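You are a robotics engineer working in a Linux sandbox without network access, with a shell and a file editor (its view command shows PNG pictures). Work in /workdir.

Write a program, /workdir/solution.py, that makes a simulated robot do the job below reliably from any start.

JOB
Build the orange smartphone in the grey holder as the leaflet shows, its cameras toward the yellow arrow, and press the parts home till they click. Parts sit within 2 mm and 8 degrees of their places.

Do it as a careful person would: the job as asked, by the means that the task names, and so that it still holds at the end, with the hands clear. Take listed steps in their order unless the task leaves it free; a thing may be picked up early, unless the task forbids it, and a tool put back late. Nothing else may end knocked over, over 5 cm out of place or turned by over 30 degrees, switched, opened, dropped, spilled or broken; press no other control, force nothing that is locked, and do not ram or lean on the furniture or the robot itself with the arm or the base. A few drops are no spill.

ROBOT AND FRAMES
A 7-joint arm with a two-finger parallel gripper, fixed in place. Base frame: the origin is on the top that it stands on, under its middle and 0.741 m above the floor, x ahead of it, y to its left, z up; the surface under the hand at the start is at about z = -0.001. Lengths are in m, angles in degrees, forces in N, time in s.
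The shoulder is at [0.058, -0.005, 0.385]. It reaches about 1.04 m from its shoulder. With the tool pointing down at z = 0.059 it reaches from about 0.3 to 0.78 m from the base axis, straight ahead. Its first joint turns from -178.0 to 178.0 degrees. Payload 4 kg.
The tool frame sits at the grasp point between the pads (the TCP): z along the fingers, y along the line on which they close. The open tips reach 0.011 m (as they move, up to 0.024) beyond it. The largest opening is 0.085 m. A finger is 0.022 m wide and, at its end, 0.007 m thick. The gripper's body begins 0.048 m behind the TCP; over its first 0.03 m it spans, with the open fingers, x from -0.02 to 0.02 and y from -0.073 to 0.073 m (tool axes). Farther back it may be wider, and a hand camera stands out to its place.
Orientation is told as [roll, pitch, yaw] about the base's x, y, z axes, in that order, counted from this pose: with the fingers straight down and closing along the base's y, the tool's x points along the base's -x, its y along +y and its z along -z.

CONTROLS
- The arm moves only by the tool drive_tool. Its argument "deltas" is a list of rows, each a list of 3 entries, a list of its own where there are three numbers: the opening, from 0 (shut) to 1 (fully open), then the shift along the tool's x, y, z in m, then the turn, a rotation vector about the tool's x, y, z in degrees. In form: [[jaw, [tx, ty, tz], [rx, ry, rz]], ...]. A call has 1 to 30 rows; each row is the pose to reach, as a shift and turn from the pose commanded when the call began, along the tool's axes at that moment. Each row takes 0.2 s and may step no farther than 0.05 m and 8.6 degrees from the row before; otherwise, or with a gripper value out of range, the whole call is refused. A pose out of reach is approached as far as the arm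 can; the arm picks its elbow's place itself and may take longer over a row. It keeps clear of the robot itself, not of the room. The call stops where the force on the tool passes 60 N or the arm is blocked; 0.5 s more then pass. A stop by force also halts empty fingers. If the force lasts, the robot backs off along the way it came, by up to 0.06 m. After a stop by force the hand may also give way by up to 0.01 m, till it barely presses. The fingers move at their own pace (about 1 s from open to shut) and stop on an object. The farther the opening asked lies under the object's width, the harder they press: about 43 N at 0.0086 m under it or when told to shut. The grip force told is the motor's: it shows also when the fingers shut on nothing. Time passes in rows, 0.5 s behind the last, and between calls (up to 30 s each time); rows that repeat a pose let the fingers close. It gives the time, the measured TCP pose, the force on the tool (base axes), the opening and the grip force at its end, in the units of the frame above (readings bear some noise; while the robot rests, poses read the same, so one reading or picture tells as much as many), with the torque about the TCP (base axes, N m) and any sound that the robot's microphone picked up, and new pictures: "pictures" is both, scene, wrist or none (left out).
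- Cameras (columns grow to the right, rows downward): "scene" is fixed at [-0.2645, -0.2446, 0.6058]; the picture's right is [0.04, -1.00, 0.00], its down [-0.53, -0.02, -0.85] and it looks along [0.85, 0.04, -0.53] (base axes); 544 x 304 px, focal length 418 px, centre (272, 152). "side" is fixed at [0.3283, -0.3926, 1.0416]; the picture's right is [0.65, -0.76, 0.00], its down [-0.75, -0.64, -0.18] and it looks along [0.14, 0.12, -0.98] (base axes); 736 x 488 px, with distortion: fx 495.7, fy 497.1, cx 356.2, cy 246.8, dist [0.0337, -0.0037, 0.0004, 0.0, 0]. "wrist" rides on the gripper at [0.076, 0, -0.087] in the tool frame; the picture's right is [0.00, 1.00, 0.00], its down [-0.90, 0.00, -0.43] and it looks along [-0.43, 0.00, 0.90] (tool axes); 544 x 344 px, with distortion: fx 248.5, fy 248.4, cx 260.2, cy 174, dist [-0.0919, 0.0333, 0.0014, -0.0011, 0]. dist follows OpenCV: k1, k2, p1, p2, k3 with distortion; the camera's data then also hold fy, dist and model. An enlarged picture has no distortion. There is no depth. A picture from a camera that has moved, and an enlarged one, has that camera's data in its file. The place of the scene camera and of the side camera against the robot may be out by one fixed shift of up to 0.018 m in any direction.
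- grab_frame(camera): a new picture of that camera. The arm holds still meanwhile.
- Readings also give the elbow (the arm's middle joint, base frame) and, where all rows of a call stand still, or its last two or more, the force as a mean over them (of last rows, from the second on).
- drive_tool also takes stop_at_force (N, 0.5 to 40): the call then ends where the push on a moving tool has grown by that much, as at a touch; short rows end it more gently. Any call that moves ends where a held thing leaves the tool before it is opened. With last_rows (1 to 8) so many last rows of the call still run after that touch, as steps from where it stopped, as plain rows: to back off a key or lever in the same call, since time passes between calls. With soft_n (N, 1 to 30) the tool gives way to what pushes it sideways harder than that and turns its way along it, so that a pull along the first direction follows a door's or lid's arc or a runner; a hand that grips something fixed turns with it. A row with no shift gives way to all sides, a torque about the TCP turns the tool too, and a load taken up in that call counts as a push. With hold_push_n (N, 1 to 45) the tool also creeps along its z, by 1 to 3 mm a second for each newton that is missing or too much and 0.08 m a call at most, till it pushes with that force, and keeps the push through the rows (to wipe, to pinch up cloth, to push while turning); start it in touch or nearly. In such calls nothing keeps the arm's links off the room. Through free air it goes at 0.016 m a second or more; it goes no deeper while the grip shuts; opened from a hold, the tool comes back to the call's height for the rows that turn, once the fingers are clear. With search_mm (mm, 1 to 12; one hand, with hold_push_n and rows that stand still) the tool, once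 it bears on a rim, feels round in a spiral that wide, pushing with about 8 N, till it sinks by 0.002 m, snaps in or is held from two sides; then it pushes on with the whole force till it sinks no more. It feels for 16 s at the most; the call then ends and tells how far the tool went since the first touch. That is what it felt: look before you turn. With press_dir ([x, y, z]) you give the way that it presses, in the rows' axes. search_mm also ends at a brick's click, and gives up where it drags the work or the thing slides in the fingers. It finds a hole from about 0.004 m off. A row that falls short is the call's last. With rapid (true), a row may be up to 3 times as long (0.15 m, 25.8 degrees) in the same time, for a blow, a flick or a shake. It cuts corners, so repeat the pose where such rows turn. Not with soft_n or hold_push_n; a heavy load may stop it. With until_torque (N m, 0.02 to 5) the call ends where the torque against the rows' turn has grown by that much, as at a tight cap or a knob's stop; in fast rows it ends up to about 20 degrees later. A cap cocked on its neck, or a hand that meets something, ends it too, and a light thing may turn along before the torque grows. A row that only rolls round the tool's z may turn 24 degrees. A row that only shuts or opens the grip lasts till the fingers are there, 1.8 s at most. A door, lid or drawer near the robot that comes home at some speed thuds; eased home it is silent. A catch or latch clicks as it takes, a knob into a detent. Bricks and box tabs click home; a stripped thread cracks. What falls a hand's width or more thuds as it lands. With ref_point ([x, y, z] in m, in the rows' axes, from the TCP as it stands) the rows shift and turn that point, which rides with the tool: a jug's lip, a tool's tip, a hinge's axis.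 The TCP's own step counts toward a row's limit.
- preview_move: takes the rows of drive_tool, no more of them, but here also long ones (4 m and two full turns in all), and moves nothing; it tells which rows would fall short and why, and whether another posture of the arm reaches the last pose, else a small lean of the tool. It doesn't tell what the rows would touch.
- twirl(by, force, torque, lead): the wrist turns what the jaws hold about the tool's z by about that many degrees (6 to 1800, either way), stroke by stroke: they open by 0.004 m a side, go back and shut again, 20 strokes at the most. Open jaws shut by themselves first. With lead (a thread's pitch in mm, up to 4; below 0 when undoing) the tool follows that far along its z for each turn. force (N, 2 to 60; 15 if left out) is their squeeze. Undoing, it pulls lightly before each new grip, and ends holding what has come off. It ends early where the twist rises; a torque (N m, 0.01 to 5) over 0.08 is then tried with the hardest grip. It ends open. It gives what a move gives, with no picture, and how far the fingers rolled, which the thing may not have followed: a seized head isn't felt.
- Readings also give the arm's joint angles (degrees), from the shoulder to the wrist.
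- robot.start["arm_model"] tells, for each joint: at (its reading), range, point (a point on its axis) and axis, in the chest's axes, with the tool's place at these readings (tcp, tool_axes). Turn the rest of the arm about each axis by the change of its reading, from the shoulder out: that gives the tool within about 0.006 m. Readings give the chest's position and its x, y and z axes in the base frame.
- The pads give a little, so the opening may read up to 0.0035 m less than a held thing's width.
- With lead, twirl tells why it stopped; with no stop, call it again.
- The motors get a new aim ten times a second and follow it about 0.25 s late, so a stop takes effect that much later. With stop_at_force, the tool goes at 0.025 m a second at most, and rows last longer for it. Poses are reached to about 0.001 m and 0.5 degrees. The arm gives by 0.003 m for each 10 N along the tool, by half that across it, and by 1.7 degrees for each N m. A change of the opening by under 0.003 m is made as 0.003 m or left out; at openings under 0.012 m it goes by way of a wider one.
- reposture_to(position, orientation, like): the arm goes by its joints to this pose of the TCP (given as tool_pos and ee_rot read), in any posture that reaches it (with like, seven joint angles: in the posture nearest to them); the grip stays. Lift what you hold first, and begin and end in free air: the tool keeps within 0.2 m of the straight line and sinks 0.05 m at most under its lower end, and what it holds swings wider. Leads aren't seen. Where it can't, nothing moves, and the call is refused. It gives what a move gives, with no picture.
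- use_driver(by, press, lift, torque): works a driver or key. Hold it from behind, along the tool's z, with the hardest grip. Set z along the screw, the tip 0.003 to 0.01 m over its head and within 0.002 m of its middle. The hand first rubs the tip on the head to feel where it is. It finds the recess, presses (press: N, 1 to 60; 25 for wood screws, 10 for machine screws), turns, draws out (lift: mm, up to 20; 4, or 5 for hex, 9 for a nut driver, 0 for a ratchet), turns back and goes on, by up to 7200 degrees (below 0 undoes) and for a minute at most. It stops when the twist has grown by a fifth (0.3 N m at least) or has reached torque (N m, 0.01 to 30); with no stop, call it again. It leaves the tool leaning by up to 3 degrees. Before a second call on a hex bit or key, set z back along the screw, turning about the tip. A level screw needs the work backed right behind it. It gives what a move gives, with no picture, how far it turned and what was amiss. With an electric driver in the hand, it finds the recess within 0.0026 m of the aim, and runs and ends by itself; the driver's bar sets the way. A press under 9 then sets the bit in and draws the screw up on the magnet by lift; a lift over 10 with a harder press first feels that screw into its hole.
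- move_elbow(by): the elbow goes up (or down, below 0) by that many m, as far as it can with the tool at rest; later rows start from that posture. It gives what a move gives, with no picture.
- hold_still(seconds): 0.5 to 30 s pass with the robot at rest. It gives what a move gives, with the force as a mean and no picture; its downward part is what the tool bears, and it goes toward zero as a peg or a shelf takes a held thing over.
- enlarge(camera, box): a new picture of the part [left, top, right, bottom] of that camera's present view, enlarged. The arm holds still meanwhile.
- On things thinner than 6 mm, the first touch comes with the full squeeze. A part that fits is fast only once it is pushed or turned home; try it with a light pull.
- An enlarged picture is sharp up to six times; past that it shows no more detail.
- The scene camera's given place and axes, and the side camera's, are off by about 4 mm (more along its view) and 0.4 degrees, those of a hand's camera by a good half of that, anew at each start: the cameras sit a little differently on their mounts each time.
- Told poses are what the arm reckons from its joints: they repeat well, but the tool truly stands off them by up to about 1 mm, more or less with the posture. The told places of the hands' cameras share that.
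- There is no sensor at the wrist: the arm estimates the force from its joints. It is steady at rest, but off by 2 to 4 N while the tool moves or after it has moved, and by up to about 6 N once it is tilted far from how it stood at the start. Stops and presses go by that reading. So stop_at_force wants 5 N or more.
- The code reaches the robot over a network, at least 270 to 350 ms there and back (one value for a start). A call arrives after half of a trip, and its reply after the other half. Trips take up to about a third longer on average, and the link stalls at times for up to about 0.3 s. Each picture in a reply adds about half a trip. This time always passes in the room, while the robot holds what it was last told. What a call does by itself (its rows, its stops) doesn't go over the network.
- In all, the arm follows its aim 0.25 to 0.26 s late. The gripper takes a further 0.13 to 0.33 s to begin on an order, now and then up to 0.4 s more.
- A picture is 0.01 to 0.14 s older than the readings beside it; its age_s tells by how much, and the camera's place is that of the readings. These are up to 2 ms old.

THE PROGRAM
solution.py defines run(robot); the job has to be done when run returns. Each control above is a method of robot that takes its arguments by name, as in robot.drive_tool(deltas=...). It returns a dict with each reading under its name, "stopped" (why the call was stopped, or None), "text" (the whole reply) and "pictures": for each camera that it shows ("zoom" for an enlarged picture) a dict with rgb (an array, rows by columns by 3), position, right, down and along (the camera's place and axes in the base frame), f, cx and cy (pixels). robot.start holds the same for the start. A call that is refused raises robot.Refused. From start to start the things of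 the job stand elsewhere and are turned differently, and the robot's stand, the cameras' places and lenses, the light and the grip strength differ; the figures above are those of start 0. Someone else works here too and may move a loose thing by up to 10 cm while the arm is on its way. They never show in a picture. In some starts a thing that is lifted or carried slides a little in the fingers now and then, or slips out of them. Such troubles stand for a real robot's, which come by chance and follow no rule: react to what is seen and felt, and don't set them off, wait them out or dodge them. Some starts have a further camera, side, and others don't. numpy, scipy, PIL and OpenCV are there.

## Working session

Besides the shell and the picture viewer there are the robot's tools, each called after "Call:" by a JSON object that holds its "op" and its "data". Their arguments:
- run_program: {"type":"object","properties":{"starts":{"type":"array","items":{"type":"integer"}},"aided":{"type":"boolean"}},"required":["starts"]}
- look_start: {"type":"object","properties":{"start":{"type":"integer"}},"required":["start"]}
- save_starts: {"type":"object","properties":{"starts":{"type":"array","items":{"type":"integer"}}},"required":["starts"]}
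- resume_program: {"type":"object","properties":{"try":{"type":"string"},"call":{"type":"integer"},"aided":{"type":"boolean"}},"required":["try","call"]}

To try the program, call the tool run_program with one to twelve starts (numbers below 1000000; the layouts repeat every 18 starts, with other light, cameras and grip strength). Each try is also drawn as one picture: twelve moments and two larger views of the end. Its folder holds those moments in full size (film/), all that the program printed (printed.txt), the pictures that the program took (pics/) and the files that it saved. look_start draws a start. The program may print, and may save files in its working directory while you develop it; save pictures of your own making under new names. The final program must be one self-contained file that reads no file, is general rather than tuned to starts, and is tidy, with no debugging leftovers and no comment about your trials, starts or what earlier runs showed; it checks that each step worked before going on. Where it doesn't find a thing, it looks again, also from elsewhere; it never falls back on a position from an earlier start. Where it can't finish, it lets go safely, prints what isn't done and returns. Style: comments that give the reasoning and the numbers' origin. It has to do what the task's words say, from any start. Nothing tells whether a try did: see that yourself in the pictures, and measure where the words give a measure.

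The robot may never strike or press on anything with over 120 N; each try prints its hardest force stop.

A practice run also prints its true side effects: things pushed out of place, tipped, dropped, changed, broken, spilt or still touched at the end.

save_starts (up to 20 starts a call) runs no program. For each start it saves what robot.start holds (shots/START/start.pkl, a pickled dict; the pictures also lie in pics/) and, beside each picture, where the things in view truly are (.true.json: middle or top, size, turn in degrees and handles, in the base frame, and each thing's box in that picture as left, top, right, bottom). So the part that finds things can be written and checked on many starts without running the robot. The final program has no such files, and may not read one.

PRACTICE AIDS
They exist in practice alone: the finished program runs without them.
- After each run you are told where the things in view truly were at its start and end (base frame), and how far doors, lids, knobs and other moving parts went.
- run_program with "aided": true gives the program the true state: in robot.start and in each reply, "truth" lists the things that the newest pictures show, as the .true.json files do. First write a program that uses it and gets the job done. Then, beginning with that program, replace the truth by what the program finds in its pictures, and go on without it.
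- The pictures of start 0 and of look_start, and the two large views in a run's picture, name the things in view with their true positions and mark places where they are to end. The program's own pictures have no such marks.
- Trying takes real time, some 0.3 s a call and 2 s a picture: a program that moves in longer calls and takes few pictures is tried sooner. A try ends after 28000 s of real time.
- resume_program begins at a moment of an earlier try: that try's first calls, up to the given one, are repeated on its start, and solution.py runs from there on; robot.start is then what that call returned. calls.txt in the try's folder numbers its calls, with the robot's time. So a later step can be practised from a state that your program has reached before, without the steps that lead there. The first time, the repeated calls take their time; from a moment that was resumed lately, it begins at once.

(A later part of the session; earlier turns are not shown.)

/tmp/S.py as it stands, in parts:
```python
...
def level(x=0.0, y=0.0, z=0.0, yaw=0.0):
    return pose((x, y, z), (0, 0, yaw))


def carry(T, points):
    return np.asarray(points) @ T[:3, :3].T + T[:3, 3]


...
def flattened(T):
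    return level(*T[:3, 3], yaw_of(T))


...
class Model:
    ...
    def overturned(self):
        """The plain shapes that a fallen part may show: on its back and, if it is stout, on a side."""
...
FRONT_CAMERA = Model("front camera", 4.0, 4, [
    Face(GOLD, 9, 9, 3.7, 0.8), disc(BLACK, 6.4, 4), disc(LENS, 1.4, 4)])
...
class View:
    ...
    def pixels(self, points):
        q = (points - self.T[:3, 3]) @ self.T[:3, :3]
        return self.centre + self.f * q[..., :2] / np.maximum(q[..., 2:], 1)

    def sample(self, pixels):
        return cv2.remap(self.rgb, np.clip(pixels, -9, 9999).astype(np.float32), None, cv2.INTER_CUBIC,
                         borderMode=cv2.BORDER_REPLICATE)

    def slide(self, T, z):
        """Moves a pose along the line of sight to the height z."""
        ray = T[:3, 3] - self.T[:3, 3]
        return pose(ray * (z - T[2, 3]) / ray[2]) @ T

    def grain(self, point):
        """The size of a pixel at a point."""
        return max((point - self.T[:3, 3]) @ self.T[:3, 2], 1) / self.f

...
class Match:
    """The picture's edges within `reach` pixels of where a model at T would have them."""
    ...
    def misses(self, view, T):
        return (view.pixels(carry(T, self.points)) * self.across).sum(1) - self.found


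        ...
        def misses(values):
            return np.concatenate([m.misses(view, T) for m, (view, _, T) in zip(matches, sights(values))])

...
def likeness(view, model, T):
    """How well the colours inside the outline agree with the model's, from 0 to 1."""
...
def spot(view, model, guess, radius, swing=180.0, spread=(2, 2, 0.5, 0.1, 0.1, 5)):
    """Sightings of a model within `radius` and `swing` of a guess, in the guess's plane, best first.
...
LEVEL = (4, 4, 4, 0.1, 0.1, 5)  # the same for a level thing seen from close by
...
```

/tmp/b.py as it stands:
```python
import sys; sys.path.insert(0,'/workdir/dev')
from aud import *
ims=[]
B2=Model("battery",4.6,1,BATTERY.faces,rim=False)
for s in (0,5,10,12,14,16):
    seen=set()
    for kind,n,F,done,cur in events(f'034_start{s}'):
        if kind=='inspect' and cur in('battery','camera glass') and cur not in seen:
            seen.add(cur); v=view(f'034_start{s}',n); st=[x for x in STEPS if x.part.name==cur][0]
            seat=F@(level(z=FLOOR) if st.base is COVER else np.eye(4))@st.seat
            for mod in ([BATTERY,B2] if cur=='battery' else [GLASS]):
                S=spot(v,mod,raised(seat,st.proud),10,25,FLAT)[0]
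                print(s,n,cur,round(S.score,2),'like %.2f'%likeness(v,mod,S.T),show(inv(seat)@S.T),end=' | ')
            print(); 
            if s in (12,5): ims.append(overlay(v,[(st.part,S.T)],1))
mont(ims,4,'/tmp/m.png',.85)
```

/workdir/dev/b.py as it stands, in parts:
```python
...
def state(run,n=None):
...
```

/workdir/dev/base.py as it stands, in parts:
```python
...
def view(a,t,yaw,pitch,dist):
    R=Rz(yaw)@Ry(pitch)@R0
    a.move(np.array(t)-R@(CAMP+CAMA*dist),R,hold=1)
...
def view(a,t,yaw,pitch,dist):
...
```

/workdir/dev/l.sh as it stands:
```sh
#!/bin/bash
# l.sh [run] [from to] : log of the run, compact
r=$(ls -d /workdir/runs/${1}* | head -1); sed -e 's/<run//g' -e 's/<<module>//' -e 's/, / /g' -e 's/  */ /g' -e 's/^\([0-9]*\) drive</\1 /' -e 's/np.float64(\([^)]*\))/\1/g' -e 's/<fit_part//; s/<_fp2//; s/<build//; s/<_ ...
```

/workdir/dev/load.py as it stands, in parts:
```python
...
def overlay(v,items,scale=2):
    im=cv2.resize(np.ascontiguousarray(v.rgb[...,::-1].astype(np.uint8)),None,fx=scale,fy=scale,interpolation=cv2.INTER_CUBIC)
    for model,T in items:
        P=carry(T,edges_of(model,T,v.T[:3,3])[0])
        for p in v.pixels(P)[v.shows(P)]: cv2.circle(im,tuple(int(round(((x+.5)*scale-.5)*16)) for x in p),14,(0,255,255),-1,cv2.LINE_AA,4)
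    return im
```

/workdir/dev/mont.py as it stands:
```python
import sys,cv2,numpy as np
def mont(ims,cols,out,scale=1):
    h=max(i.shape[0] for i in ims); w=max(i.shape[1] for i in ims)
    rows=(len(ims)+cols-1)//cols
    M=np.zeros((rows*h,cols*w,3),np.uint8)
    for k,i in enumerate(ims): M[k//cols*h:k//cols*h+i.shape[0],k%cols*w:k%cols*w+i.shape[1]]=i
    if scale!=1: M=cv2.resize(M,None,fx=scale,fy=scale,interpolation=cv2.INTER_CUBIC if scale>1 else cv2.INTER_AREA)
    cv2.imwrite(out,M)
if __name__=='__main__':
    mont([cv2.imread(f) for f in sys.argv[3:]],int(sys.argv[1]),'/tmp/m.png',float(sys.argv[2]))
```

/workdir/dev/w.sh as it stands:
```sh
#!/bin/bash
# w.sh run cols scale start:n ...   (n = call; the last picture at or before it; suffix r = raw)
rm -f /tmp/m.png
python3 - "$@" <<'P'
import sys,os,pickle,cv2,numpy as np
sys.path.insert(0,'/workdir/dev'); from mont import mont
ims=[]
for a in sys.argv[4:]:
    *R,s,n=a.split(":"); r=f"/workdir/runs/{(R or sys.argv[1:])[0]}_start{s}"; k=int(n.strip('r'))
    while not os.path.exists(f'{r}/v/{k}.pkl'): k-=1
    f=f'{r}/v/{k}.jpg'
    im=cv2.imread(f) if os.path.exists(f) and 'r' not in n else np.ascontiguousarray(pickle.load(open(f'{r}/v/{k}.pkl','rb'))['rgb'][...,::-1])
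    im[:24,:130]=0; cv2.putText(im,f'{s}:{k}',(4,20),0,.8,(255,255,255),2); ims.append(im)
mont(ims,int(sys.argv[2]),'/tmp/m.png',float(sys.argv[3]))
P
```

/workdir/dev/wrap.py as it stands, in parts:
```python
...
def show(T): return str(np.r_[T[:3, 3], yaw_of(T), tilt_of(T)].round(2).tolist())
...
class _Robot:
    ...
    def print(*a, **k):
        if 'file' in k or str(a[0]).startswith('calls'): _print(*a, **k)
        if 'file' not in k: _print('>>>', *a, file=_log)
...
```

View /tmp/m.png

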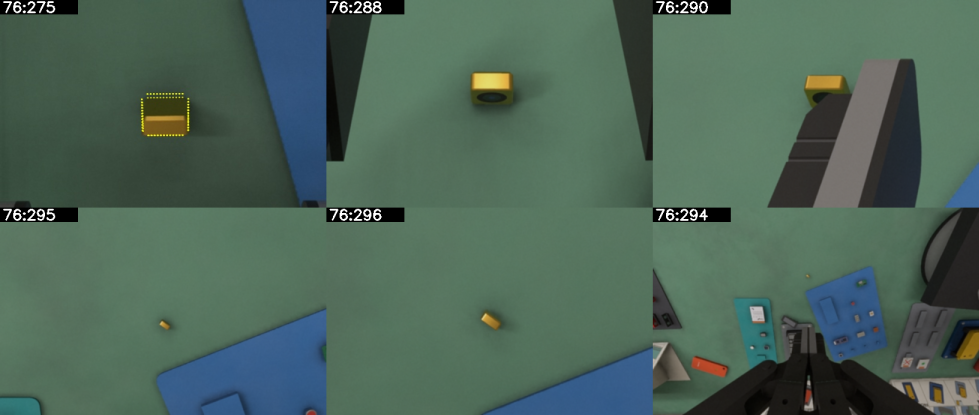

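```bash
cd /workdir; cat src/3_vision.py; cat dev/load.py
```

```text
# -------------------------------------------------------------------- vision


def told_pose(picture):
    T = pose(np.array(picture["position"]) * 1000)
    T[:3, :3] = Rotation.from_matrix(np.transpose([picture[k] for k in ("right", "down", "along")])).as_matrix()
    return T


def white_balance(rgb):
    """Gains for red, green and blue that give the table, which is most of what is green, its own colour."""
    tint = hue(cv2.blur(rgb.astype(np.float32), (5, 5)))[0]
    green = (tint[..., 1] > tint[..., 0] + 0.08) & (tint[..., 1] > tint[..., 2] + 0.05)
    gains = TABLE / np.median(np.vstack([rgb[green], TABLE]), axis=0)
    return gains / gains.mean()


class View:
    """An undistorted picture, its camera's pose, and boxes (pose, low, high) that hide things in it."""

    def __init__(self, picture, T=None, boxes=(), gains=1.0):
        rgb, self.f = np.ascontiguousarray(picture["rgb"]), picture["f"]
        self.centre = np.array([picture["cx"], picture["cy"]]) - 0.5
        if picture.get("dist") is not None:
            K = np.array([[self.f, 0, self.centre[0]], [0, self.f, self.centre[1]], [0, 0, 1]])
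            lens = K.copy()
            lens[1, 1] = picture.get("fy", self.f)
            rgb = cv2.undistort(rgb, lens, np.array(picture["dist"], float), None, K)
        self.rgb = cv2.GaussianBlur((rgb * gains).astype(np.float32), (0, 0), 0.7)
        self.shape = np.array(rgb.shape[1::-1])
        self.T = told_pose(picture) if T is None else T
        self.boxes = list(boxes)

    def behind(self, boxes):
        """The same view with more things in the way."""
        view = copy.copy(self)
        view.boxes = self.boxes + boxes
        return view

    def pixels(self, points):
        q = (points - self.T[:3, 3]) @ self.T[:3, :3]
        return self.centre + self.f * q[..., :2] / np.maximum(q[..., 2:], 1)

    def sample(self, pixels):
        return cv2.remap(self.rgb, np.clip(pixels, -9, 9999).astype(np.float32), None, cv2.INTER_CUBIC,
                         borderMode=cv2.BORDER_REPLICATE)

    def slide(self, T, z):
        """Moves a pose along the line of sight to the height z."""
        ray = T[:3, 3] - self.T[:3, 3]
        return pose(ray * (z - T[2, 3]) / ray[2]) @ T

    def grain(self, point):
        """The size of a pixel at a point."""
        return max((point - self.T[:3, 3]) @ self.T[:3, 2], 1) / self.f

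    def shows(self, points):
        pixels = self.pixels(points)
        seen = ((pixels > 3) & (pixels < self.shape - 4)).all(-1)
        for T, low, high in self.boxes:
            eye = carry(inv(T), self.T[:3, 3])
            ray = carry(inv(T), points) - eye + 1e-9
            a, b = (low - eye) / ray, (high - eye) / ray
            enter, leave = np.minimum(a, b).max(-1), np.maximum(a, b).min(-1)
            seen &= (enter > leave) | (enter > 1) | (leave < 0)
        return seen


def edges_of(model, T, eye):
    """The model's edge points and normals, in its own axes, as they show from `eye`."""
    e = model.edges
    toward = ((carry(inv(T), eye)[:2] - e[:, :2]) * e[:, 2:4]).sum(1) > 0
    return np.c_[e[:, :2], np.where(toward, e[:, 4], e[:, 5])], np.c_[e[:, 2:4], np.zeros(len(e))]


class Match:
    """The picture's edges within `reach` pixels of where a model at T would have them."""

    def __init__(self, view, model, T, reach):
        points, normals = edges_of(model, T, view.T[:3, 3])
        seen = view.shows(carry(T, points)) & (model.widths > 3 * view.grain(T[:3, 3]))
        self.count, self.points, self.across = seen.sum(), points[seen], np.zeros((0, 2))
        self.found = self.weight = self.skew = np.zeros(0)
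        known, side = model.steps[seen].any(1), np.argmax(np.c_[normals, -normals][seen], 1)
        # Many things have a like outline, so the pattern inside has to agree as well; if there is none, every side.
        self.kinds = (known, ~known) if model.steps.any() else [side == k for k in set(side)]
        if not self.count:
            return
        normals, steps = normals[seen], model.steps[seen]
        at = view.pixels(carry(T, self.points))
        along = view.pixels(carry(T, self.points + 0.1 * np.cross(normals, (0, 0, 1)))) - at
        along /= norm(along, axis=1)[:, None]
        across = along[:, ::-1] * (1, -1)
        outward = view.pixels(carry(T, self.points + 0.1 * normals)) - at
        self.across = across * np.sign((outward * across).sum(1))[:, None]
        s = np.arange(-reach - 1.5, reach + 1.6, 0.5)
        line = at[:, None] + s[:, None] * self.across[:, None]
        left, middle, right = (view.sample(line + k * along[:, None]) for k in (-1.2, 0, 1.2))
        profile = (left + middle + right) / 3
        slope, s = profile[:, 4:] - profile[:, :-4], s[3:-3]
        power = np.where(known[:, None], (slope * steps[:, None]).sum(2), norm(slope, axis=2))
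        before, here, after = power[:, :-2], power[:, 1:-1], power[:, 2:]
        peaks = np.where((here >= before) & (here >= after) & (here > 6), here, 0)  # grain stays under 6
        best = np.arange(self.count), np.argmax(np.sqrt(peaks) * np.exp(-0.5 * (s / reach) ** 2), 1)
        a, b, c = before[best], here[best], after[best]
        offset = s[best[1]] + np.clip(0.25 * (a - c) / np.minimum(a - 2 * b + c, -1e-6), -0.25, 0.25)
        self.found = (at * self.across).sum(1) + offset
        # In a mesh or in print there is some edge everywhere, but it seldom runs the right way.
        self.skew = norm((right - left)[:, 3:-3][best], axis=1) / np.maximum(norm(slope[:, 1:-1][best], axis=1), 6)
        self.skew *= np.minimum(model.widths[seen] / view.grain(T[:3, 3]) / 10, 1)  # small shapes look rounded
        # Rims are bevelled and catch the light, so printed edges count for more.
        self.weight = (peaks[best] > 0) * np.where(known, 1.0, 0.25)

    def misses(self, view, T):
        return (view.pixels(carry(T, self.points)) * self.across).sum(1) - self.found


def reaches(views, T, off):
    """How many pixels to look for edges, round by round, if a pose is right to about `off` mm."""
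    return np.geomspace(np.clip(off / min(view.grain(T[:3, 3]) for view in views), 3, 24), 2, 4)


def adjust(sights, spread, rounds):
    """Robust least squares on edges.

    sights(x) lists (view, model, pose) for the unknowns x, which lie within about `spread`
    of zero. Returns x and, for each sight, the share of its visible edges that agree.
    """
    x, stiffness = np.zeros(len(spread)), 1 / np.square(spread)
    for reach in rounds:
        matches = [Match(*sight, reach) for sight in sights(x)]

        def misses(values):
            return np.concatenate([m.misses(view, T) for m, (view, _, T) in zip(matches, sights(values))])

        r, weight = misses(x), np.concatenate([m.weight for m in matches])
        J = np.stack([(misses(x + e) - r) * 1e3 for e in 1e-3 * np.eye(len(x))], 1)
        d = np.zeros(len(x))
        for k in range(6):
            w = weight / (1 + ((r + J @ d) / max(0.7, reach / (1 + k))) ** 2) ** 2 / 0.4 ** 2
            d = -np.linalg.solve((J.T * w) @ J + np.diag(stiffness), (J.T * w) @ r + stiffness * x)
        x += d
    shares = []
    for m, (view, _, T) in zip(matches, sights(x)):
        slack = 1 + np.where(m.weight < 1, 0.2, 0.03) / view.grain(T[:3, 3])
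        agree = (m.weight > 0) & (m.skew < 0.6) & (abs(m.misses(view, T)) < slack)
        worst = sorted(agree[kind].mean() for kind in m.kinds if kind.sum() >= 4)[:2]
        shares.append(np.sqrt(worst[0] * worst[-1]) if worst else 0.0)
    return x, shares


def fit(model, views, T, spread, off=0.8):
    """Refines a pose that is right to about `off` mm; returns it and the least share of agreeing edges."""
    def sights(x):
        moved = T @ pose(x[:3], x[3:6])
        # Each further picture's told place is good to 0.15 mm against the first one's.
        shifts = np.vstack([np.zeros(3), x[6:].reshape(-1, 3)])
        return [(view, model, pose(shift) @ moved) for view, shift in zip(views, shifts)]

    x, shares = adjust(sights, [*spread] + [0.15] * (3 * len(views) - 3), reaches(views, T, off))
    return T @ pose(x[:3], x[3:6]), min(shares)


def hue(rgb):
    """Colour without brightness, and brightness, both on a log scale."""
    logs = np.log(np.maximum(rgb, 0) + 15)
    return logs - logs.mean(-1, keepdims=True), logs.mean(-1)


def likeness(view, model, T):
    """How well the colours inside the outline agree with the model's, from 0 to 1."""
    points, index = model.patches
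    points = carry(T, points)
    seen = view.shows(points)
    if seen.mean() < 0.25:
        return 0.0
    index = index[seen]
    tint, light = hue(view.sample(view.pixels(points[seen])[None])[0])
    tint0, light0 = hue(model.blurred(round(1.2 * view.grain(T[:3, 3]), 1))[seen])
    fading = np.maximum(norm(tint, axis=1), 0.55) / np.maximum(norm(tint0, axis=1), 0.55)
    tint0 *= np.minimum(fading, 1)[:, None]  # glare washes a strong colour out, but not to grey
    weight = 1 / np.sqrt(np.bincount(index)[index])
    gain = np.clip(np.average(light - light0, weights=weight), -0.7, 0.6)  # from deep shade to glare
    miss = (norm(tint - tint0, axis=1) / (0.25 + 0.3 * norm(tint0, axis=1))) ** 4 + ((light - light0 - gain) / 0.55) ** 4
    return np.average(1 / (1 + miss), weights=weight)


@dataclass
class Sighting:
    score: float
    T: np.ndarray
    shape: Model

    def seen_in(self, view):
        """The score, less the share of the thing that is out of sight."""
        return self.score * view.shows(carry(self.T, self.shape.patches[0])).mean()


def lattice(T, n, cell, z=0.0):
    """A square grid of points that reaches n cells from a pose's origin."""
    ticks = np.arange(-n, n + 1) * cell
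    return carry(T, np.dstack([*np.meshgrid(ticks, ticks), np.full((len(ticks),) * 2, z)]))


def laid_flat(view, points, cell):
    """The picture laid onto a grid of points, on a log scale."""
    over = int(np.clip(round(cell / view.grain(points.mean((0, 1)))), 1, 3))
    flat = view.sample(cv2.resize(view.pixels(points), None, fx=over, fy=over))
    flat = cv2.resize(flat, points.shape[1::-1], interpolation=cv2.INTER_AREA)
    return cv2.GaussianBlur(np.log(np.maximum(flat, 0) + 25), (0, 0), 0.6)


def edge_directions(view, points, cell):
    """The doubled direction of the picture's edges at a grid of points."""
    flat = laid_flat(view, points, cell)
    gx, gy = (cv2.Sobel(flat, -1, *order, scale=1 / 8) for order in ((1, 0), (0, 1)))
    xx, yy, xy = (gx * gx).sum(2), (gy * gy).sum(2), (gx * gy).sum(2)
    return (np.dstack([xx - yy, 2 * xy]) * (view.shows(points) / (xx + yy + 0.06 ** 2))[..., None]).astype(np.float32)


def spot(view, model, guess, radius, swing=180.0, spread=(2, 2, 0.5, 0.1, 0.1, 5)):
    """Sightings of a model within `radius` and `swing` of a guess, in the guess's plane, best first.

    Edge directions propose places whatever lies behind; fitted edges and colours then score them.
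    A wide search is made on a coarse grid first.
    """
    eye, top, coarse = view.T[:3, 3], np.median(model.edges[:, 5]), radius > 30
    size = np.sqrt(model.size.prod())
    cell = max(size / 30 + 0.4 if coarse else size / 45, 0.25, 0.8 * view.grain(guess[:3, 3]))
    half = int(norm(model.size) / 2 / cell) + 3
    n = int(radius / cell) + half
    ticks = np.arange(-n, n + 1) * cell
    field = edge_directions(view, lattice(guess, n, cell, top), cell)
    swing = min(swing, 180 / model.folds) if model.folds else 0
    yaws = np.linspace(-swing, swing, 2 * int(np.radians(swing) * half / 1.7 + 1) + 1) if swing > 3 else [0]
    scores = []
    for yaw in yaws:
        turn = level(yaw=yaw)
        edge, normal = (carry(turn, v[model.widths > 2 * cell]) for v in edges_of(model, guess @ turn, eye))
        ray = carry(inv(guess), eye) - edge
        edge = edge + ray * (top - edge[:, 2:]) / ray[:, 2:]
        column, row = np.clip(np.round(edge[:, :2] / cell).astype(int) + half, 0, 2 * half).T
        pattern = np.zeros((2 * half + 1, 2 * half + 1, 2), np.float32)
        np.add.at(pattern, (row, column), np.c_[normal[:, 0] ** 2 - normal[:, 1] ** 2, 2 * normal[:, 0] * normal[:, 1]])
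        scores.append(cv2.matchTemplate(field, pattern / len(edge), cv2.TM_CCORR))
    scores = np.array(scores)
    best, ranked = scores.max(0), []
    peaks = np.argwhere((best > 0.15) & (best == cv2.dilate(best, np.ones((5, 5)))))
    for r, c in sorted(peaks, key=lambda peak: -best[tuple(peak)])[:25]:
        # Edges hardly tell a thing from itself turned end for end; its colours do.
        for reverse in (0, 180) if swing == 180 else (0,):
            T = guess @ level(ticks[c + half], ticks[r + half], 0, yaws[scores[:, r, c].argmax()] + reverse)
            ranked.append(Sighting(best[r, c] * likeness(view, model, T), T, model))
    sightings = []
    for candidate in sorted(ranked, key=lambda s: -s.score)[:3]:
        if candidate.score > 0.08 and coarse:
            sightings += spot(view, model, candidate.T, min(3 * cell, 30), 8, spread)[:1]
        elif candidate.score > 0.08 and not any(s.score > 0.9 for s in sightings):
            T, share = fit(model, [view], candidate.T, spread, 2 * cell)
            sightings.append(Sighting(share * likeness(view, model, T), T, model))
    return sorted(sightings, key=lambda s: -s.score)


def blobs(view, part, middle, half):
    """Poses of patches that stand out from what is round them and could be the part, seen from any side."""
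    cell = max(part.size.min() / 15, 1)
    points = lattice(middle, int(half / cell), cell)
    flat = np.clip((laid_flat(view, points, cell) - 3.1) * 100, 0, 255).astype(np.uint8)
    odd = (norm(flat - cv2.medianBlur(flat, 45).astype(float), axis=2) > 45) & view.shows(points)
    odd = cv2.morphologyEx(odd.astype(np.uint8), cv2.MORPH_OPEN, np.ones((3, 3)))  # drops thin shadows
    _, _, sizes, centres = cv2.connectedComponentsWithStats(odd)
    return [pose(points[round(row), round(column)] - middle[:3, 3]) @ middle
            for (column, row), area in zip(centres[1:], sizes[1:, cv2.CC_STAT_AREA] * cell ** 2)
            if 0.7 * part.size.min() * part.height < area < 3 * part.size.prod()]


def shows_face(view, part, T):
    """The cover and the sensor look alike from both sides, but for a hole and a fine ring."""
    if part is COVER:
        hole = T @ level(*POCKETS[REAR_CAMERA])
        return view.shows(carry(hole, COVER_PATCH.corners())).all() and likeness(view, COVER_PATCH, hole) < 0.5
    return part is not SENSOR or fit(SENSOR_FACE, [view], T, (1, 1, 2, 0.1, 0.1, 0.1))[1] > 0.4


def on_side(view, part, shape, T):
    """The pose of a part that stands on a side: it faces the camera if its pattern shows, and else away."""
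    if carry(inv(T), view.T[:3, 3])[1] < 0:
        T = T @ level(yaw=180)
    upright = pose((0, -part.height / 2, shape.height / 2), (-90, 0, 0)) @ level(yaw=90 * (shape.height != part.size[1]))
    facing = any(s.score > 0.4 for half in (0, 180) for s in spot(view, part, T @ upright @ level(yaw=half), 3, 0))
    return T @ level(yaw=180 * (not facing)) @ upright
import glob,sys,types,pickle,json,time
sys.path.insert(0,'/workdir/dev')
from mont import mont
open('/tmp/S.py','w').write(''.join(open(f).read() for f in sorted(glob.glob('/workdir/src/*.py'))))
sys.path.insert(0,'/tmp')
from S import *
np.set_printoptions(precision=2,suppress=True,linewidth=200)
def show(T): return np.r_[T[:3,3],yaw_of(T),tilt_of(T)].round(1)
def truth(i):
    T={}
    for f in glob.glob(f'/workdir/shots/{i}/pics/*.true.json'):
        for t in json.load(open(f))['things']: T[t['name']]=t
    return T
def view(run,n):
    d=pickle.load(open(sorted(glob.glob(f'/workdir/runs/{run}*'))[0]+f'/v/{n}.pkl','rb')); v=View.__new__(View); v.__dict__=d; v.rgb=v.rgb.astype(np.float32); return v
def overlay(v,items,scale=2):
    im=cv2.resize(np.ascontiguousarray(v.rgb[...,::-1].astype(np.uint8)),None,fx=scale,fy=scale,interpolation=cv2.INTER_CUBIC)
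    for model,T in items:
        P=carry(T,edges_of(model,T,v.T[:3,3])[0])
        for p in v.pixels(P)[v.shows(P)]: cv2.circle(im,tuple(int(round(((x+.5)*scale-.5)*16)) for x in p),14,(0,255,255),-1,cv2.LINE_AA,4)
    return im
```

```bash
cd /workdir/dev; python3 - <<'E'
from b import *
s=state('081_start76',292); b=s.bench; p=FRONT_CAMERA; ims=[]
T=b.last[p]
for n,T in ((275,level(368.5,-329.5,b.table)),(288,T),(296,T)):
    v=view('081_start76',n)
    for sh in [p]+p.overturned:
        for z in (0,4):
            S=spot(v,sh,v.slide(flattened(T),b.table+z),16,spread=LEVEL)
            for x in S[:1]: print(n,sh.size,z,round(x.score,2),show(x.T),'like',round(likeness(v,sh,x.T),2), v.sample(v.pixels(carry(x.T,sh.patches[0]))[None])[0].mean(0))
    ims.append(overlay(v,[(sh,x.T)],3)[250:750,550:1100])
mont(ims,3,'/tmp/m.png',.6)
E
```

```text
275 [9. 9.] 0 0.07 [ 371.8 -329.    -4.5   10.9    0. ] like 0.44 [88.89 83.63 47.28]
275 [9. 9.] 4 0.07 [ 371.6 -329.1   -4.    10.7    0. ] like 0.44 [88.75 83.59 47.32]
275 [9. 9.] 0 0.0 [ 369.7 -329.3   -7.    12.4    0. ] like 0.88 [98.08 81.68 29.28]
275 [9. 9.] 4 0.0 [ 367.4 -329.8   -4.2   10.2    0. ] like 0.85 [96.2  80.75 29.2 ]
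275 [8.4 4. ] 0 0.69 [ 366.9 -329.8   -3.4  -79.1    0. ] like 0.97 [130.24  97.84  32.92]
275 [8.4 4. ] 4 0.69 [ 366.8 -329.8   -3.1  -79.1    0. ] like 0.97 [130.21  97.83  32.92]
288 [9. 9.] 0 0.11 [  99.4 -415.8   -4.6 -119.1    0. ] like 0.4 [114.52 110.17  56.93]
288 [9. 9.] 4 0.13 [  99.5 -415.9   -4.3 -118.6    0. ] like 0.4 [114.6  110.18  56.85]
288 [9. 9.] 0 0.29 [  97.8 -414.7  -10.  -120.6    0. ] like 0.41 [112.76 108.44  55.41]
288 [9. 9.] 4 0.29 [  97.9 -414.8   -9.7 -120.6    0. ] like 0.41 [112.73 108.41  55.4 ]
288 [8.4 4. ] 0 0.56 [  99.2 -415.5   -3.8 -120.3    0. ] like 0.86 [199.24 176.28  78.19]
288 [8.4 4. ] 4 0.37 [ 103.2 -417.9    0.6 -120.     0. ] like 0.6 [45.73 52.59 30.43]
296 [9. 9.] 0 0.0 [  96.3 -414.    -7.6 -119.6    0. ] like 0.6 [107.06 103.89  59.71]
296 [9. 9.] 4 0.0 [  95.6 -414.1   -4.  -119.5    0. ] like 0.6 [106.62 103.85  59.99]
296 [8.4 4. ] 0 0.17 [  97.6 -414.9   -6.4 -120.1    0. ] like 0.96 [161.61 127.04  50.41]
296 [8.4 4. ] 4 0.17 [  97.  -414.9   -3.1 -120.2    0. ] like 0.95 [160.58 126.34  50.13]
```

View /tmp/m.png

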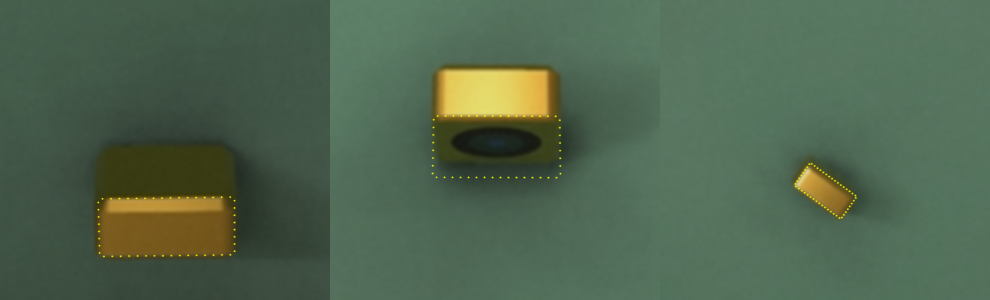

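```bash
cd /workdir/dev; python3 - <<'E'
from b import *
s=state('081_start76',292); b=s.bench; p=FRONT_CAMERA; ims=[]
T=b.last[p]; sh=p.overturned[1]
for n,T in ((275,level(368.5,-329.5,b.table)),(288,T),(296,T)):
    v=view('081_start76',n)
    x=spot(v,sh,v.slide(flattened(T),b.table),16,spread=LEVEL)[0]
    m=Match(v,sh,x.T,2)
    print(n,v.grain(x.T[:3,3]))
    for k in m.kinds: print(m.points[k][0],'miss',m.misses(v,x.T)[k].round(1),'skew',m.skew[k].round(1),m.weight[k].min())
E
cd ..; dev/l.sh 081_start88 370 392 | cut -c1-150; dev/w.sh 081 3 0.6 88:375 88:379 88:388 88:609 88:751 88:757
```

```text
275 0.11691806031617638
[ 4.2  -1.75  8.6 ] miss [ 2.2  2.2  0.2  0.2 -0.1 -0.  -0.3  0.1] skew [0.7 0.6 0.1 0.1 0.  0.1 0.2 0.7] 0.0
[-3.94  2.    8.6 ] miss [ 0.4 -0.1 -0.2 -0.2 -0.2 -0.2 -0.1 -0.1 -0.1 -0.1 -0.  -0.  -0.2 -0.1 -0.   0.2] skew [0.8 0.1 0.1 0.1 0.1 0.  0.  0.  0.1 0.  0.1 0.  0.  0.  0.  0.4] 0.25
[-4.2  -1.75  8.6 ] miss [-0.7 -0.4  0.1 -0.1  0.   0.4  0.3  1. ] skew [0.2 0.3 0.  0.1 0.1 0.  0.  0.8] 0.25
[-3.94 -2.    8.6 ] miss [ 1.8 -0.1 -0.1 -0.2 -0.3 -0.2 -0.1 -0.1  0.   0.  -0.1  0.   0.  -0.1 -0.   2.2] skew [2.8 0.6 0.  0.  0.  0.  0.1 0.  0.  0.  0.  0.1 0.  0.  0.2 2.5] 0.0
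288 0.12882380129410495
[ 4.2  -1.75  8.6 ] miss [ 0.2 -0.1 -0.1 -0.1 -0.1 -0.1 -0.   2.2] skew [0.5 0.1 0.  0.  0.  0.  1.1 3.4] 0.0
[-3.94  2.    8.6 ] miss [ 2.2  2.2  2.2  2.2 -1.3 -0.3  0.2  0.5  0.6  0.5 -0.  -0.7 -1.9  2.2  2.2  2.2] skew [1.7 0.3 0.2 0.1 0.3 0.3 0.3 0.1 0.  0.1 0.2 0.3 0.5 0.2 0.1 0.1] 0.0
[-4.2  -1.75  8.6 ] miss [ 0.3 -0.2 -0.2 -0.2 -0.2  0.1  0.2 -0.2] skew [1.1 0.  0.  0.  0.  0.  0.2 0.4] 0.25
[-3.94 -2.    8.6 ] miss [ 0.5  0.1  0.1  0.1 -0.  -0.2 -0.1 -0.1 -0.1 -0.1 -0.   0.   0.   0.1  0.1  0.4] skew [1.  0.8 0.  0.  0.2 0.  0.  0.  0.  0.  0.  0.  0.  0.  0.  0.6] 0.25
296 0.27211900084735247
[ 4.2  -1.75  8.6 ] miss [ 0.2 -0.1 -0.  -0.1 -0.1 -0.1 -0.   0. ] skew [1.7 0.9 0.1 0.  0.  0.  0.  0.5] 0.25
[-3.94  2.    8.6 ] miss [-0.8  0.1  0.2  0.1  0.1  0.1 -0.   0.  -0.   0.   0.   0.   0.  -0.  -0.   0.1] skew [0.7 0.4 0.1 0.1 0.1 0.1 0.1 0.1 0.1 0.  0.1 0.  0.1 0.1 0.3 0.5] 0.25
[-4.2  -1.75  8.6 ] miss [ 1.4  1.2  1.8  1.8  2.  -0.2 -0.3 -0.1] skew [1.2 0.8 0.3 0.  0.1 0.4 0.3 0.7] 0.25
[-3.94 -2.    8.6 ] miss [1.2 2.2 0.7 2.2 2.2 2.2 2.2 2.2 2.2 2.2 2.2 2.2 2.2 2.2 2.2 2.2] skew [1.3 0.7 0.1 0.  0.  0.1 0.  0.1 0.1 0.  0.1 0.  0.1 0.  0.3 0.4] 0.0
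 # RES search 373 [609.73 343.22 15.66 -48.42 0.0] cpu 482
 # RES plan headphone jack 0 [609.73 343.22 15.66 -48.42 0.0] (w 14 yaw 0 shift -7.5 lean 0 foot 0 turn 0 doubts 0)
374 follow<travel<travel<approach 18 t 925.1 [602.9 349.1 64.8] [0.1 0.3 -48.4] F [-0.4 1.2 3.0] o 43.7 0.1 [26 68 -16 57 17 57 90] 
375 look<examine<g<approach<pick {box: [216 177 307 234]}
 # readings 375 [(0.49 2 [610.29 342.63 5.13 -48.42 0.0])]
 # fit examine headphone jack [375] [606.61 346.52 15.66 -50.93 0.0] d [ 0.93 -0.08 -0. ] [-0. 0. -2.51] share 0.00
 # RES examine 375 0 [604.98 345.2 19.16 39.07 90.0]
376 follow<travel<oversee<approach 13 t 936.7 [609.9 344.4 310.6] [0.1 0.0 -58.0] F [-0.9 -0.5 1.4] o 0.0 33.1 [27 54 -15 40 12 87 85] 
377 look<oversee<approach<pick {box: [0 0 544 344]}
 # RES plan headphone jack 0 [604.98 345.2 19.16 39.07 90.0] (w 14 yaw 180 shift -7.5 lean 0 foot 0 turn tip55 doubts 0)
378 follow<travel<travel<approach 16 t 942.7 [612.0 350.0 64.1] [0.1 -0.4 -140.7] F [0.1 -0.2 1.9] o 44.3 0.1 [33 68 2 54 -2 58 8] 
379 look<examine<g<approach<pick {box: [213 178 303 235]}
 # readings 379 [(0.91 0 [610.74 339.63 5.41 41.79 89.72])]
380 follow<move<look_from_above<examine 5 t 945.8 [554.9 348.7 63.6] [0.0 -0.4 -140.7] F [1.2 1.2 2.3] o 44.3 0.1 
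381 look<look_from_above<examine<g<approach<pick {box: [289 96 388 158]}
382 follow<move<look_from_above<examine 5 t 948.0 [612.3 349.5 64.3] [0.1 -0.3 -140.8] F [-0.8 2.1 1.5] o 44.3 0.0 
 # RES examine 379 0 [610.86 339.79 5.75 41.54 88.65]
 # RES plan headphone jack 0 [610.86 339.79 5.75 41.54 88.65] None
383 follow<travel<travel<feel 6 t 952.4 [611.8 342.1 64.1] [0.4 0.1 -134.9] F [0.4 1.4 1.8] o 0.0 32.8 [32 67 1 57 0 56 13] 
384 follow<move<travel<travel 4 t 954.0 [612.2 340.7 39.4] [-0.3 -0.2 -134.9] F [0.0 -0.2 3.4] o 0.0 33.0 [32 70 0 56 -1 55 14] 
385 touch<feel<g<put_finger_on 15 {stop_at_force: 6.0} t 956.0 [612.5 340.9 39.4] [-0.3 -0.2 -134.9] F [-0.4 -0.5 3.4] o 0.0 32.9 row 6y 
 # RES feel 385 z 15.86 off 4.49
386 drag_out<g<approach<pick 10 {stop_at_force: 12} t 959.1 [612.6 371.2 37.8] [-0.3 -0.2 -134.9] F [0.8 1.2 1.9] o 0.0 32.6 
387 rise<drag_out<g<approach 6 t 961.0 [613.0 371.2 57.8] [-0.3 -0.1 -134.9] F [0.7 0.5 1.8] o 0.0 33.0 
 # RES drag
388 follow<travel<oversee<tiles 21 t 966.0 [610.3 369.7 309.7] [0.0 0.0 -56.5] F [-1.0 1.9 2.8] o 0.0 33.4 [31 57 -12 34 10 90 86] 
389 look<oversee<tiles<search<g<approach {box: [0 0 544 344]}
```

View /tmp/m.png

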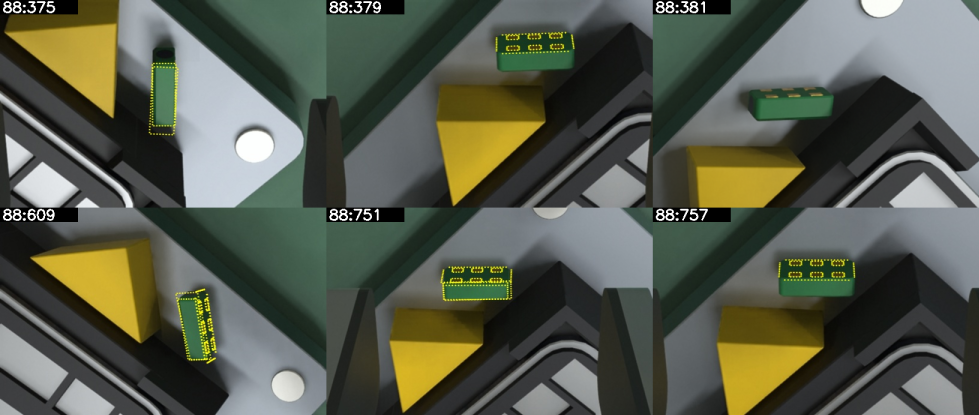

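```bash
cd /workdir; dev/l.sh 081_start79 1064 1074 | cut -c1-150;  dev/l.sh 081_start79 1094 1100 | cut -c1-150; dev/l.sh 081_start86 583 597 | cut -c1-150;  dev/l.sh 081_start86 746 758 | cut -c1-150; grep -n "70 N" runs/081_start86/log.txt | head -1 | cut -c1-330; dev/w.sh 081 3 0.6 79:1066 79:1106 79:1261 86:584 86:746 86:757
```

```text
 # readings 1064 [(0.8 1 [667.21 -290.58 -7.01 44.67 8.56]) (0.8 1 [667.07 -290.57 -6.33 44.66 8.79])]
 # RES search 1064 [666.55 -290.52 -3.34 -45.34 0.0] cpu 485
 # RES plan camera glass 0 [666.55 -290.52 -3.34 -45.34 0.0] (w 15 yaw 90 shift 0.0 lean 0 foot 0 turn 0 doubts 0)
1065 follow<travel<travel<approach 13 t 2295.9 [666.5 -290.3 65.0] [0.1 -0.1 44.7] F [-1.6 -1.9 0.1] o 45.2 0.0 [-14 73 34 49 -36 66 -94] 
1066 look<examine<g<approach<pick {box: [209 145 307 207]}
 # readings 1066 [(0.8 1 [667.68 -288.59 -5.94 -45.95 2.09]) (0.75 1 [665.97 -290.0 -1.81 -46.03 1.03])]
 # fit examine camera glass [1066] [666.59 -289.47 -3.34 -45.98 0.01] d [-0.13 -0.1 0. ] [ 0.01 -0. -0.03] share 1.00
 # RES examine 1066 1 [666.59 -289.47 -3.34 -45.98 0.0]
 # RES plan camera glass 1 [666.59 -289.47 -3.34 -45.98 0.0] (w 15.0 yaw 90 shift 0.0 lean 0 foot 0 turn tip0 doubts 0)
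1067 follow<pick 7 t 2302.4 [666.8 -290.4 27.8] [0.0 -0.1 44.2] F [-3.6 -0.7 3.7] o 20.5 0.1 
1068 touch<pick 22 {stop_at_force: 6.0} t 2305.3 [669.8 -293.1 27.3] [-0.8 0.0 44.1] F [-2.5 0.9 0.7] o 20.5 0.0 row 10 
 # fit pick camera glass [1066] [666.46 -289.55 -3.04 -45.98 0.01] d [-0.04 -0. 0. ] [-0.01 -0. -0. ] share 1.00
1069 jog<settle<pick 8 t 2307.7 [667.3 -289.1 27.7] [-0.9 -0.2 44.2] F [0.9 0.6 1.5] o 20.5 0.0 
1070 jog<settle<pick 8 t 2310.1 [665.6 -289.6 27.5] [-1.0 -0.1 44.1] F [2.9 -0.6 1.6] o 20.5 0.5 
1071 jog<settle<pick 8 t 2312.5 [665.7 -289.7 27.6] [-0.9 -0.1 44.1] F [1.7 -0.4 2.6] o 20.5 0.0 
1072 grip<pick 1 t 2314.1 [665.6 -289.9 26.6] [-0.8 -0.1 44.1] F [-1.7 -1.3 1.1] o 16.3 0.1 
1073 grip<pick 1 t 2315.3 [665.7 -289.9 26.6] [-0.9 -0.1 44.1] F [-1.1 -1.3 0.0] o 6.8 0.0 
>>> the fingers missed the camera glass
1074 grip<recover<attempt 1 t 2316.7 [665.6 -289.9 26.5] [-0.8 -0.1 44.1] F [-1.3 -1.2 -0.1] o 19.8 0.1 
1094 look<examine<g<approach<pick {box: [208 145 307 207]}
 # readings 1094 [(0.8 1 [660.64 -295.12 -9.75 -46.05 0.13]) (0.77 1 [660.73 -295.05 -9.77 -46.03 5.59])]
 # fit examine camera glass [1094] [663.04 -293.25 -3.34 -46.07 0.01] d [ 0.3 -0.25 0. ] [-0.01 -0. -0.02] share 0.64
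 # RES examine 1094 1 [663.04 -293.25 -3.34 -46.07 0.0]
 # RES plan camera glass 1 [663.04 -293.25 -3.34 -46.07 0.0] (w 15.0 yaw -90 shift 0.0 lean 0 foot 0 turn tip0 doubts 0)
1095 follow<travel<travel<feel 6 t 2374.5 [662.5 -292.6 65.8] [-0.4 0.0 -135.0] F [-0.7 -0.2 0.5] o 0.0 36.3 [-27 70 -3 48 3 62 70] 
1096 follow<move<travel<travel 4 t 2376.1 [663.2 -292.9 27.9] [0.3 0.0 -135.0] F [-0.3 -1.9 0.0] o 0.0 36.3 [-27 74 -3 49 3 58 70] 
1097 touch<feel<g<put_finger_on 15 {stop_at_force: 6.0} t 2378.3 [663.3 -293.4 25.1] [0.2 0.0 -135.0] F [-0.3 -0.8 1.1] o 0.0 36.2 row 7y 
 # RES feel 1097 z 1.56 off 2.10
1098 drag_out<g<approach<pick 5 {stop_at_force: 12} t 2380.7 [667.9 -302.4 23.7] [0.3 0.0 -135.0] F [-1.0 -0.5 1.5] o 0.0 36.7 
1099 rise<drag_out<g<approach 6 t 2382.8 [668.5 -302.4 44.2] [0.3 0.0 -135.0] F [0.5 -1.5 1.3] o 0.0 35.9 
 # RES drag
1100 follow<travel<oversee<tiles 14 t 2386.4 [660.5 -298.5 309.5] [0.1 0.0 -116.4] F [0.7 -0.7 -0.4] o 0.0 36.1 [-28 58 -6 30 5 92 88] 
583 follow<travel<travel<approach 22 t 1316.6 [409.5 -59.4 71.8] [0.2 0.0 46.5] F [-0.6 -0.1 0.2] o 41.9 0.1 [-3 44 9 125 -29 14 -96] 
584 look<examine<g<approach<pick {box: [202 162 308 229]}
 # readings 584 [(0.8 1 [406.71 -59.71 28.25 -133.31 5.6])]
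 # fit examine rear camera [584] [407.43 -58.86 26.56 -132.94 0.0] d [-0.15 -0.05 0. ] [-0. 0. 0.37] share 0.26
 # RES examine 584 1 [407.43 -58.86 26.56 -132.94 0.0]
 # RES plan rear camera 1 [407.43 -58.86 26.56 -132.94 0.0] (w 12.0 yaw 0 shift 2.8 lean 65 foot 0 turn tip-57 doubts 0)
585 follow<travel<travel<approach 28 t 1331.8 [398.4 -69.1 72.1] [0.1 -0.1 -154.6] F [-0.2 -0.9 -0.6] o 41.9 0.1 [-22 45 -15 126 45 15 -7] 
586 follow<travel<travel<approach 17 t 1336.0 [396.8 -70.2 72.2] [0.7 65.2 -132.3] F [2.8 -0.4 -1.8] o 41.9 0.1 [-72 75 -11 123 106 -49 16] 
587 follow<reposture<travel<travel 5 t 1337.9 [396.3 -70.4 122.1] [0.7 65.1 -132.3] F [3.5 -1.2 -3.6] o 41.9 0.0 [-72 67 -12 127 107 -50 11] 
588 reposture<travel<travel<approach<pick 0 t 1346.8 [396.8 -70.5 122.1] [0.2 64.7 -132.8] F [2.4 0.0 -2.4] o 41.9 0.0 [-99 84 -49 126 -15 16 135] 
589 follow<move<travel<travel 5 t 1348.7 [396.4 -69.9 71.3] [-0.6 65.3 -133.4] F [2.5 -0.1 -1.3] o 41.9 0.0 [-98 91 -45 122 -13 17 139] 
590 look<examine<g<approach<pick {box: [201 216 315 288]}
 # readings 590 [(0.8 1 [407.92 -60.04 29.78 -133.24 4.88]) (0.51 1 [410.86 -57.39 20.08 -133.3 4.01])]
 # fit examine rear camera [590] [409.11 -58.59 26.56 -133.35 0.01] d [-0.53 -0.11 -0. ] [-0. -0.01 -0.12] share 1.00
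 # RES examine 590 1 [409.11 -58.59 26.56 -133.35 0.0]
 # RES plan rear camera 1 [409.11 -58.59 26.56 -133.35 0.0] (w 12.0 yaw 0 shift 2.8 lean 65 foot 0 turn tip-57 doubts 0)
591 follow<pick 7 t 1359.8 [398.4 -70.7 52.8] [0.4 65.0 -133.0] F [2.0 -0.2 -1.9] o 17.3 0.1 
 # fit pick rear camera [590] [408.81 -59.1 28.06 -133.52 0.01] d [-0.05 0.12 0. ] [ 0. 0.01 -0.17] share 1.00
592 jog<settle<pick 8 t 1362.3 [398.1 -70.3 49.1] [0.4 65.0 -133.0] F [2.6 -0.7 -1.8] o 17.3 0.0 
593 jog<settle<pick 6 t 1364.3 [398.2 -70.3 48.6] [0.3 65.0 -133.0] F [2.5 -0.5 -1.7] o 17.3 0.1 
594 grip<pick 1 t 1365.9 [398.2 -70.3 48.6] [0.3 65.0 -133.0] F [2.5 -0.6 -1.6] o 13.1 0.1 
595 grip<pick 1 t 1367.4 [398.1 -70.3 48.6] [0.3 65.0 -133.1] F [2.6 -0.5 -1.6] o 1.9 0.1 
>>> the fingers missed the rear camera
596 grip<recover<attempt 1 t 1368.9 [398.2 -70.7 48.3] [0.3 65.0 -133.1] F [2.6 -0.5 -1.6] o 17.3 0.1 
597 follow<move<recover<attempt 4 t 1370.6 [397.4 -71.1 71.9] [0.4 65.0 -133.0] F [3.5 -0.8 -2.8] o 17.3 0.2 
 # RES ====== rear camera call 597 real 2191
 # RES plan rear camera 1 [408.81 -59.1 28.06 -133.52 0.0] (w 12.0 yaw 180 shift 0.0 lean 65 foot 0 turn tip-57 doubts 0)
746 look<examine<g<approach<pick {box: [198 217 315 291]}
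 # readings 746 [(0.8 1 [410.09 -55.95 22.77 -133.1 7.71]) (0.79 1 [411.07 -54.51 29.07 -133.17 4.39])]
 # fit examine rear camera [746] [410.11 -55.49 26.56 -133.0 0.01] d [ 1.02 -0.29 0. ] [0. 0.01 0.1 ] share 1.00
 # RES examine 746 1 [410.11 -55.49 26.56 -133.0 0.0]
 # RES plan rear camera 1 [410.11 -55.49 26.56 -133.0 0.0] (w 12.0 yaw 180 shift 2.8 lean 65 foot 0 turn tip-57 doubts 0)
747 follow<travel<travel<feel 22 t 1743.1 [407.5 -56.9 72.0] [-0.1 0.1 15.1] F [-0.6 -1.4 -0.8] o 0.0 39.6 [-1 44 12 125 -36 14 -120] {stops so far: 1
748 follow<move<travel<travel 4 t 1744.7 [406.7 -55.9 59.8] [-0.1 0.1 14.6] F [-0.9 -1.5 0.6] o 0.0 39.4 [-2 46 10 126 -37 12 -120] {stops so far: 1 t
 # RES true 749 earpiece BAD (0.3 -0.4 0 8)
749 touch<feel<g<put_finger_on 15 {stop_at_force: 6.0} t 1748.0 [406.7 -55.6 52.9] [-0.1 0.1 14.6] F [-1.0 -1.3 1.5] o 0.0 38.6 row 12 {stops so far: 
 # RES feel 749 z 29.36 off -2.20
 # RES true 750 earpiece ok (0.3 -0.4 0 0)
750 drag_out<g<approach<pick 6 {stop_at_force: 12} t 1750.2 [407.5 -46.0 51.5] [-0.2 0.0 14.6] F [-0.9 -3.9 2.8] o 0.0 38.6 {stops so far: 1 the harde
751 rise<drag_out<g<approach 6 t 1752.2 [406.9 -45.4 71.0] [-0.1 0.1 14.6] F [-0.2 -1.9 -1.4] o 0.0 39.3 {stops so far: 1 the hardest at 70 N}
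 # RES drag
752 follow<travel<oversee<tiles 19 t 1756.8 [410.5 -46.7 309.7] [0.0 0.0 82.6] F [-1.3 -1.7 -0.5] o 0.0 39.2 [14 13 26 112 -7 56 -82] {stops so far: 1
753 look<oversee<tiles<search<g<approach {box: [0 0 544 344]}
853:600 reposture<travel<travel<approach<pick<fit_part 0  t 1388.9 [602.0, -128.4, 105.1] [10.3, 19.7, 154.1] F [-5.2, 1.5, 2.1] o 42.9 1.6 [-5, 49, -2, 101, 50, 24, -68] n the tool passed its limit at 70 N (th {'stops so far': '1, the hardest at 70 N'}
```

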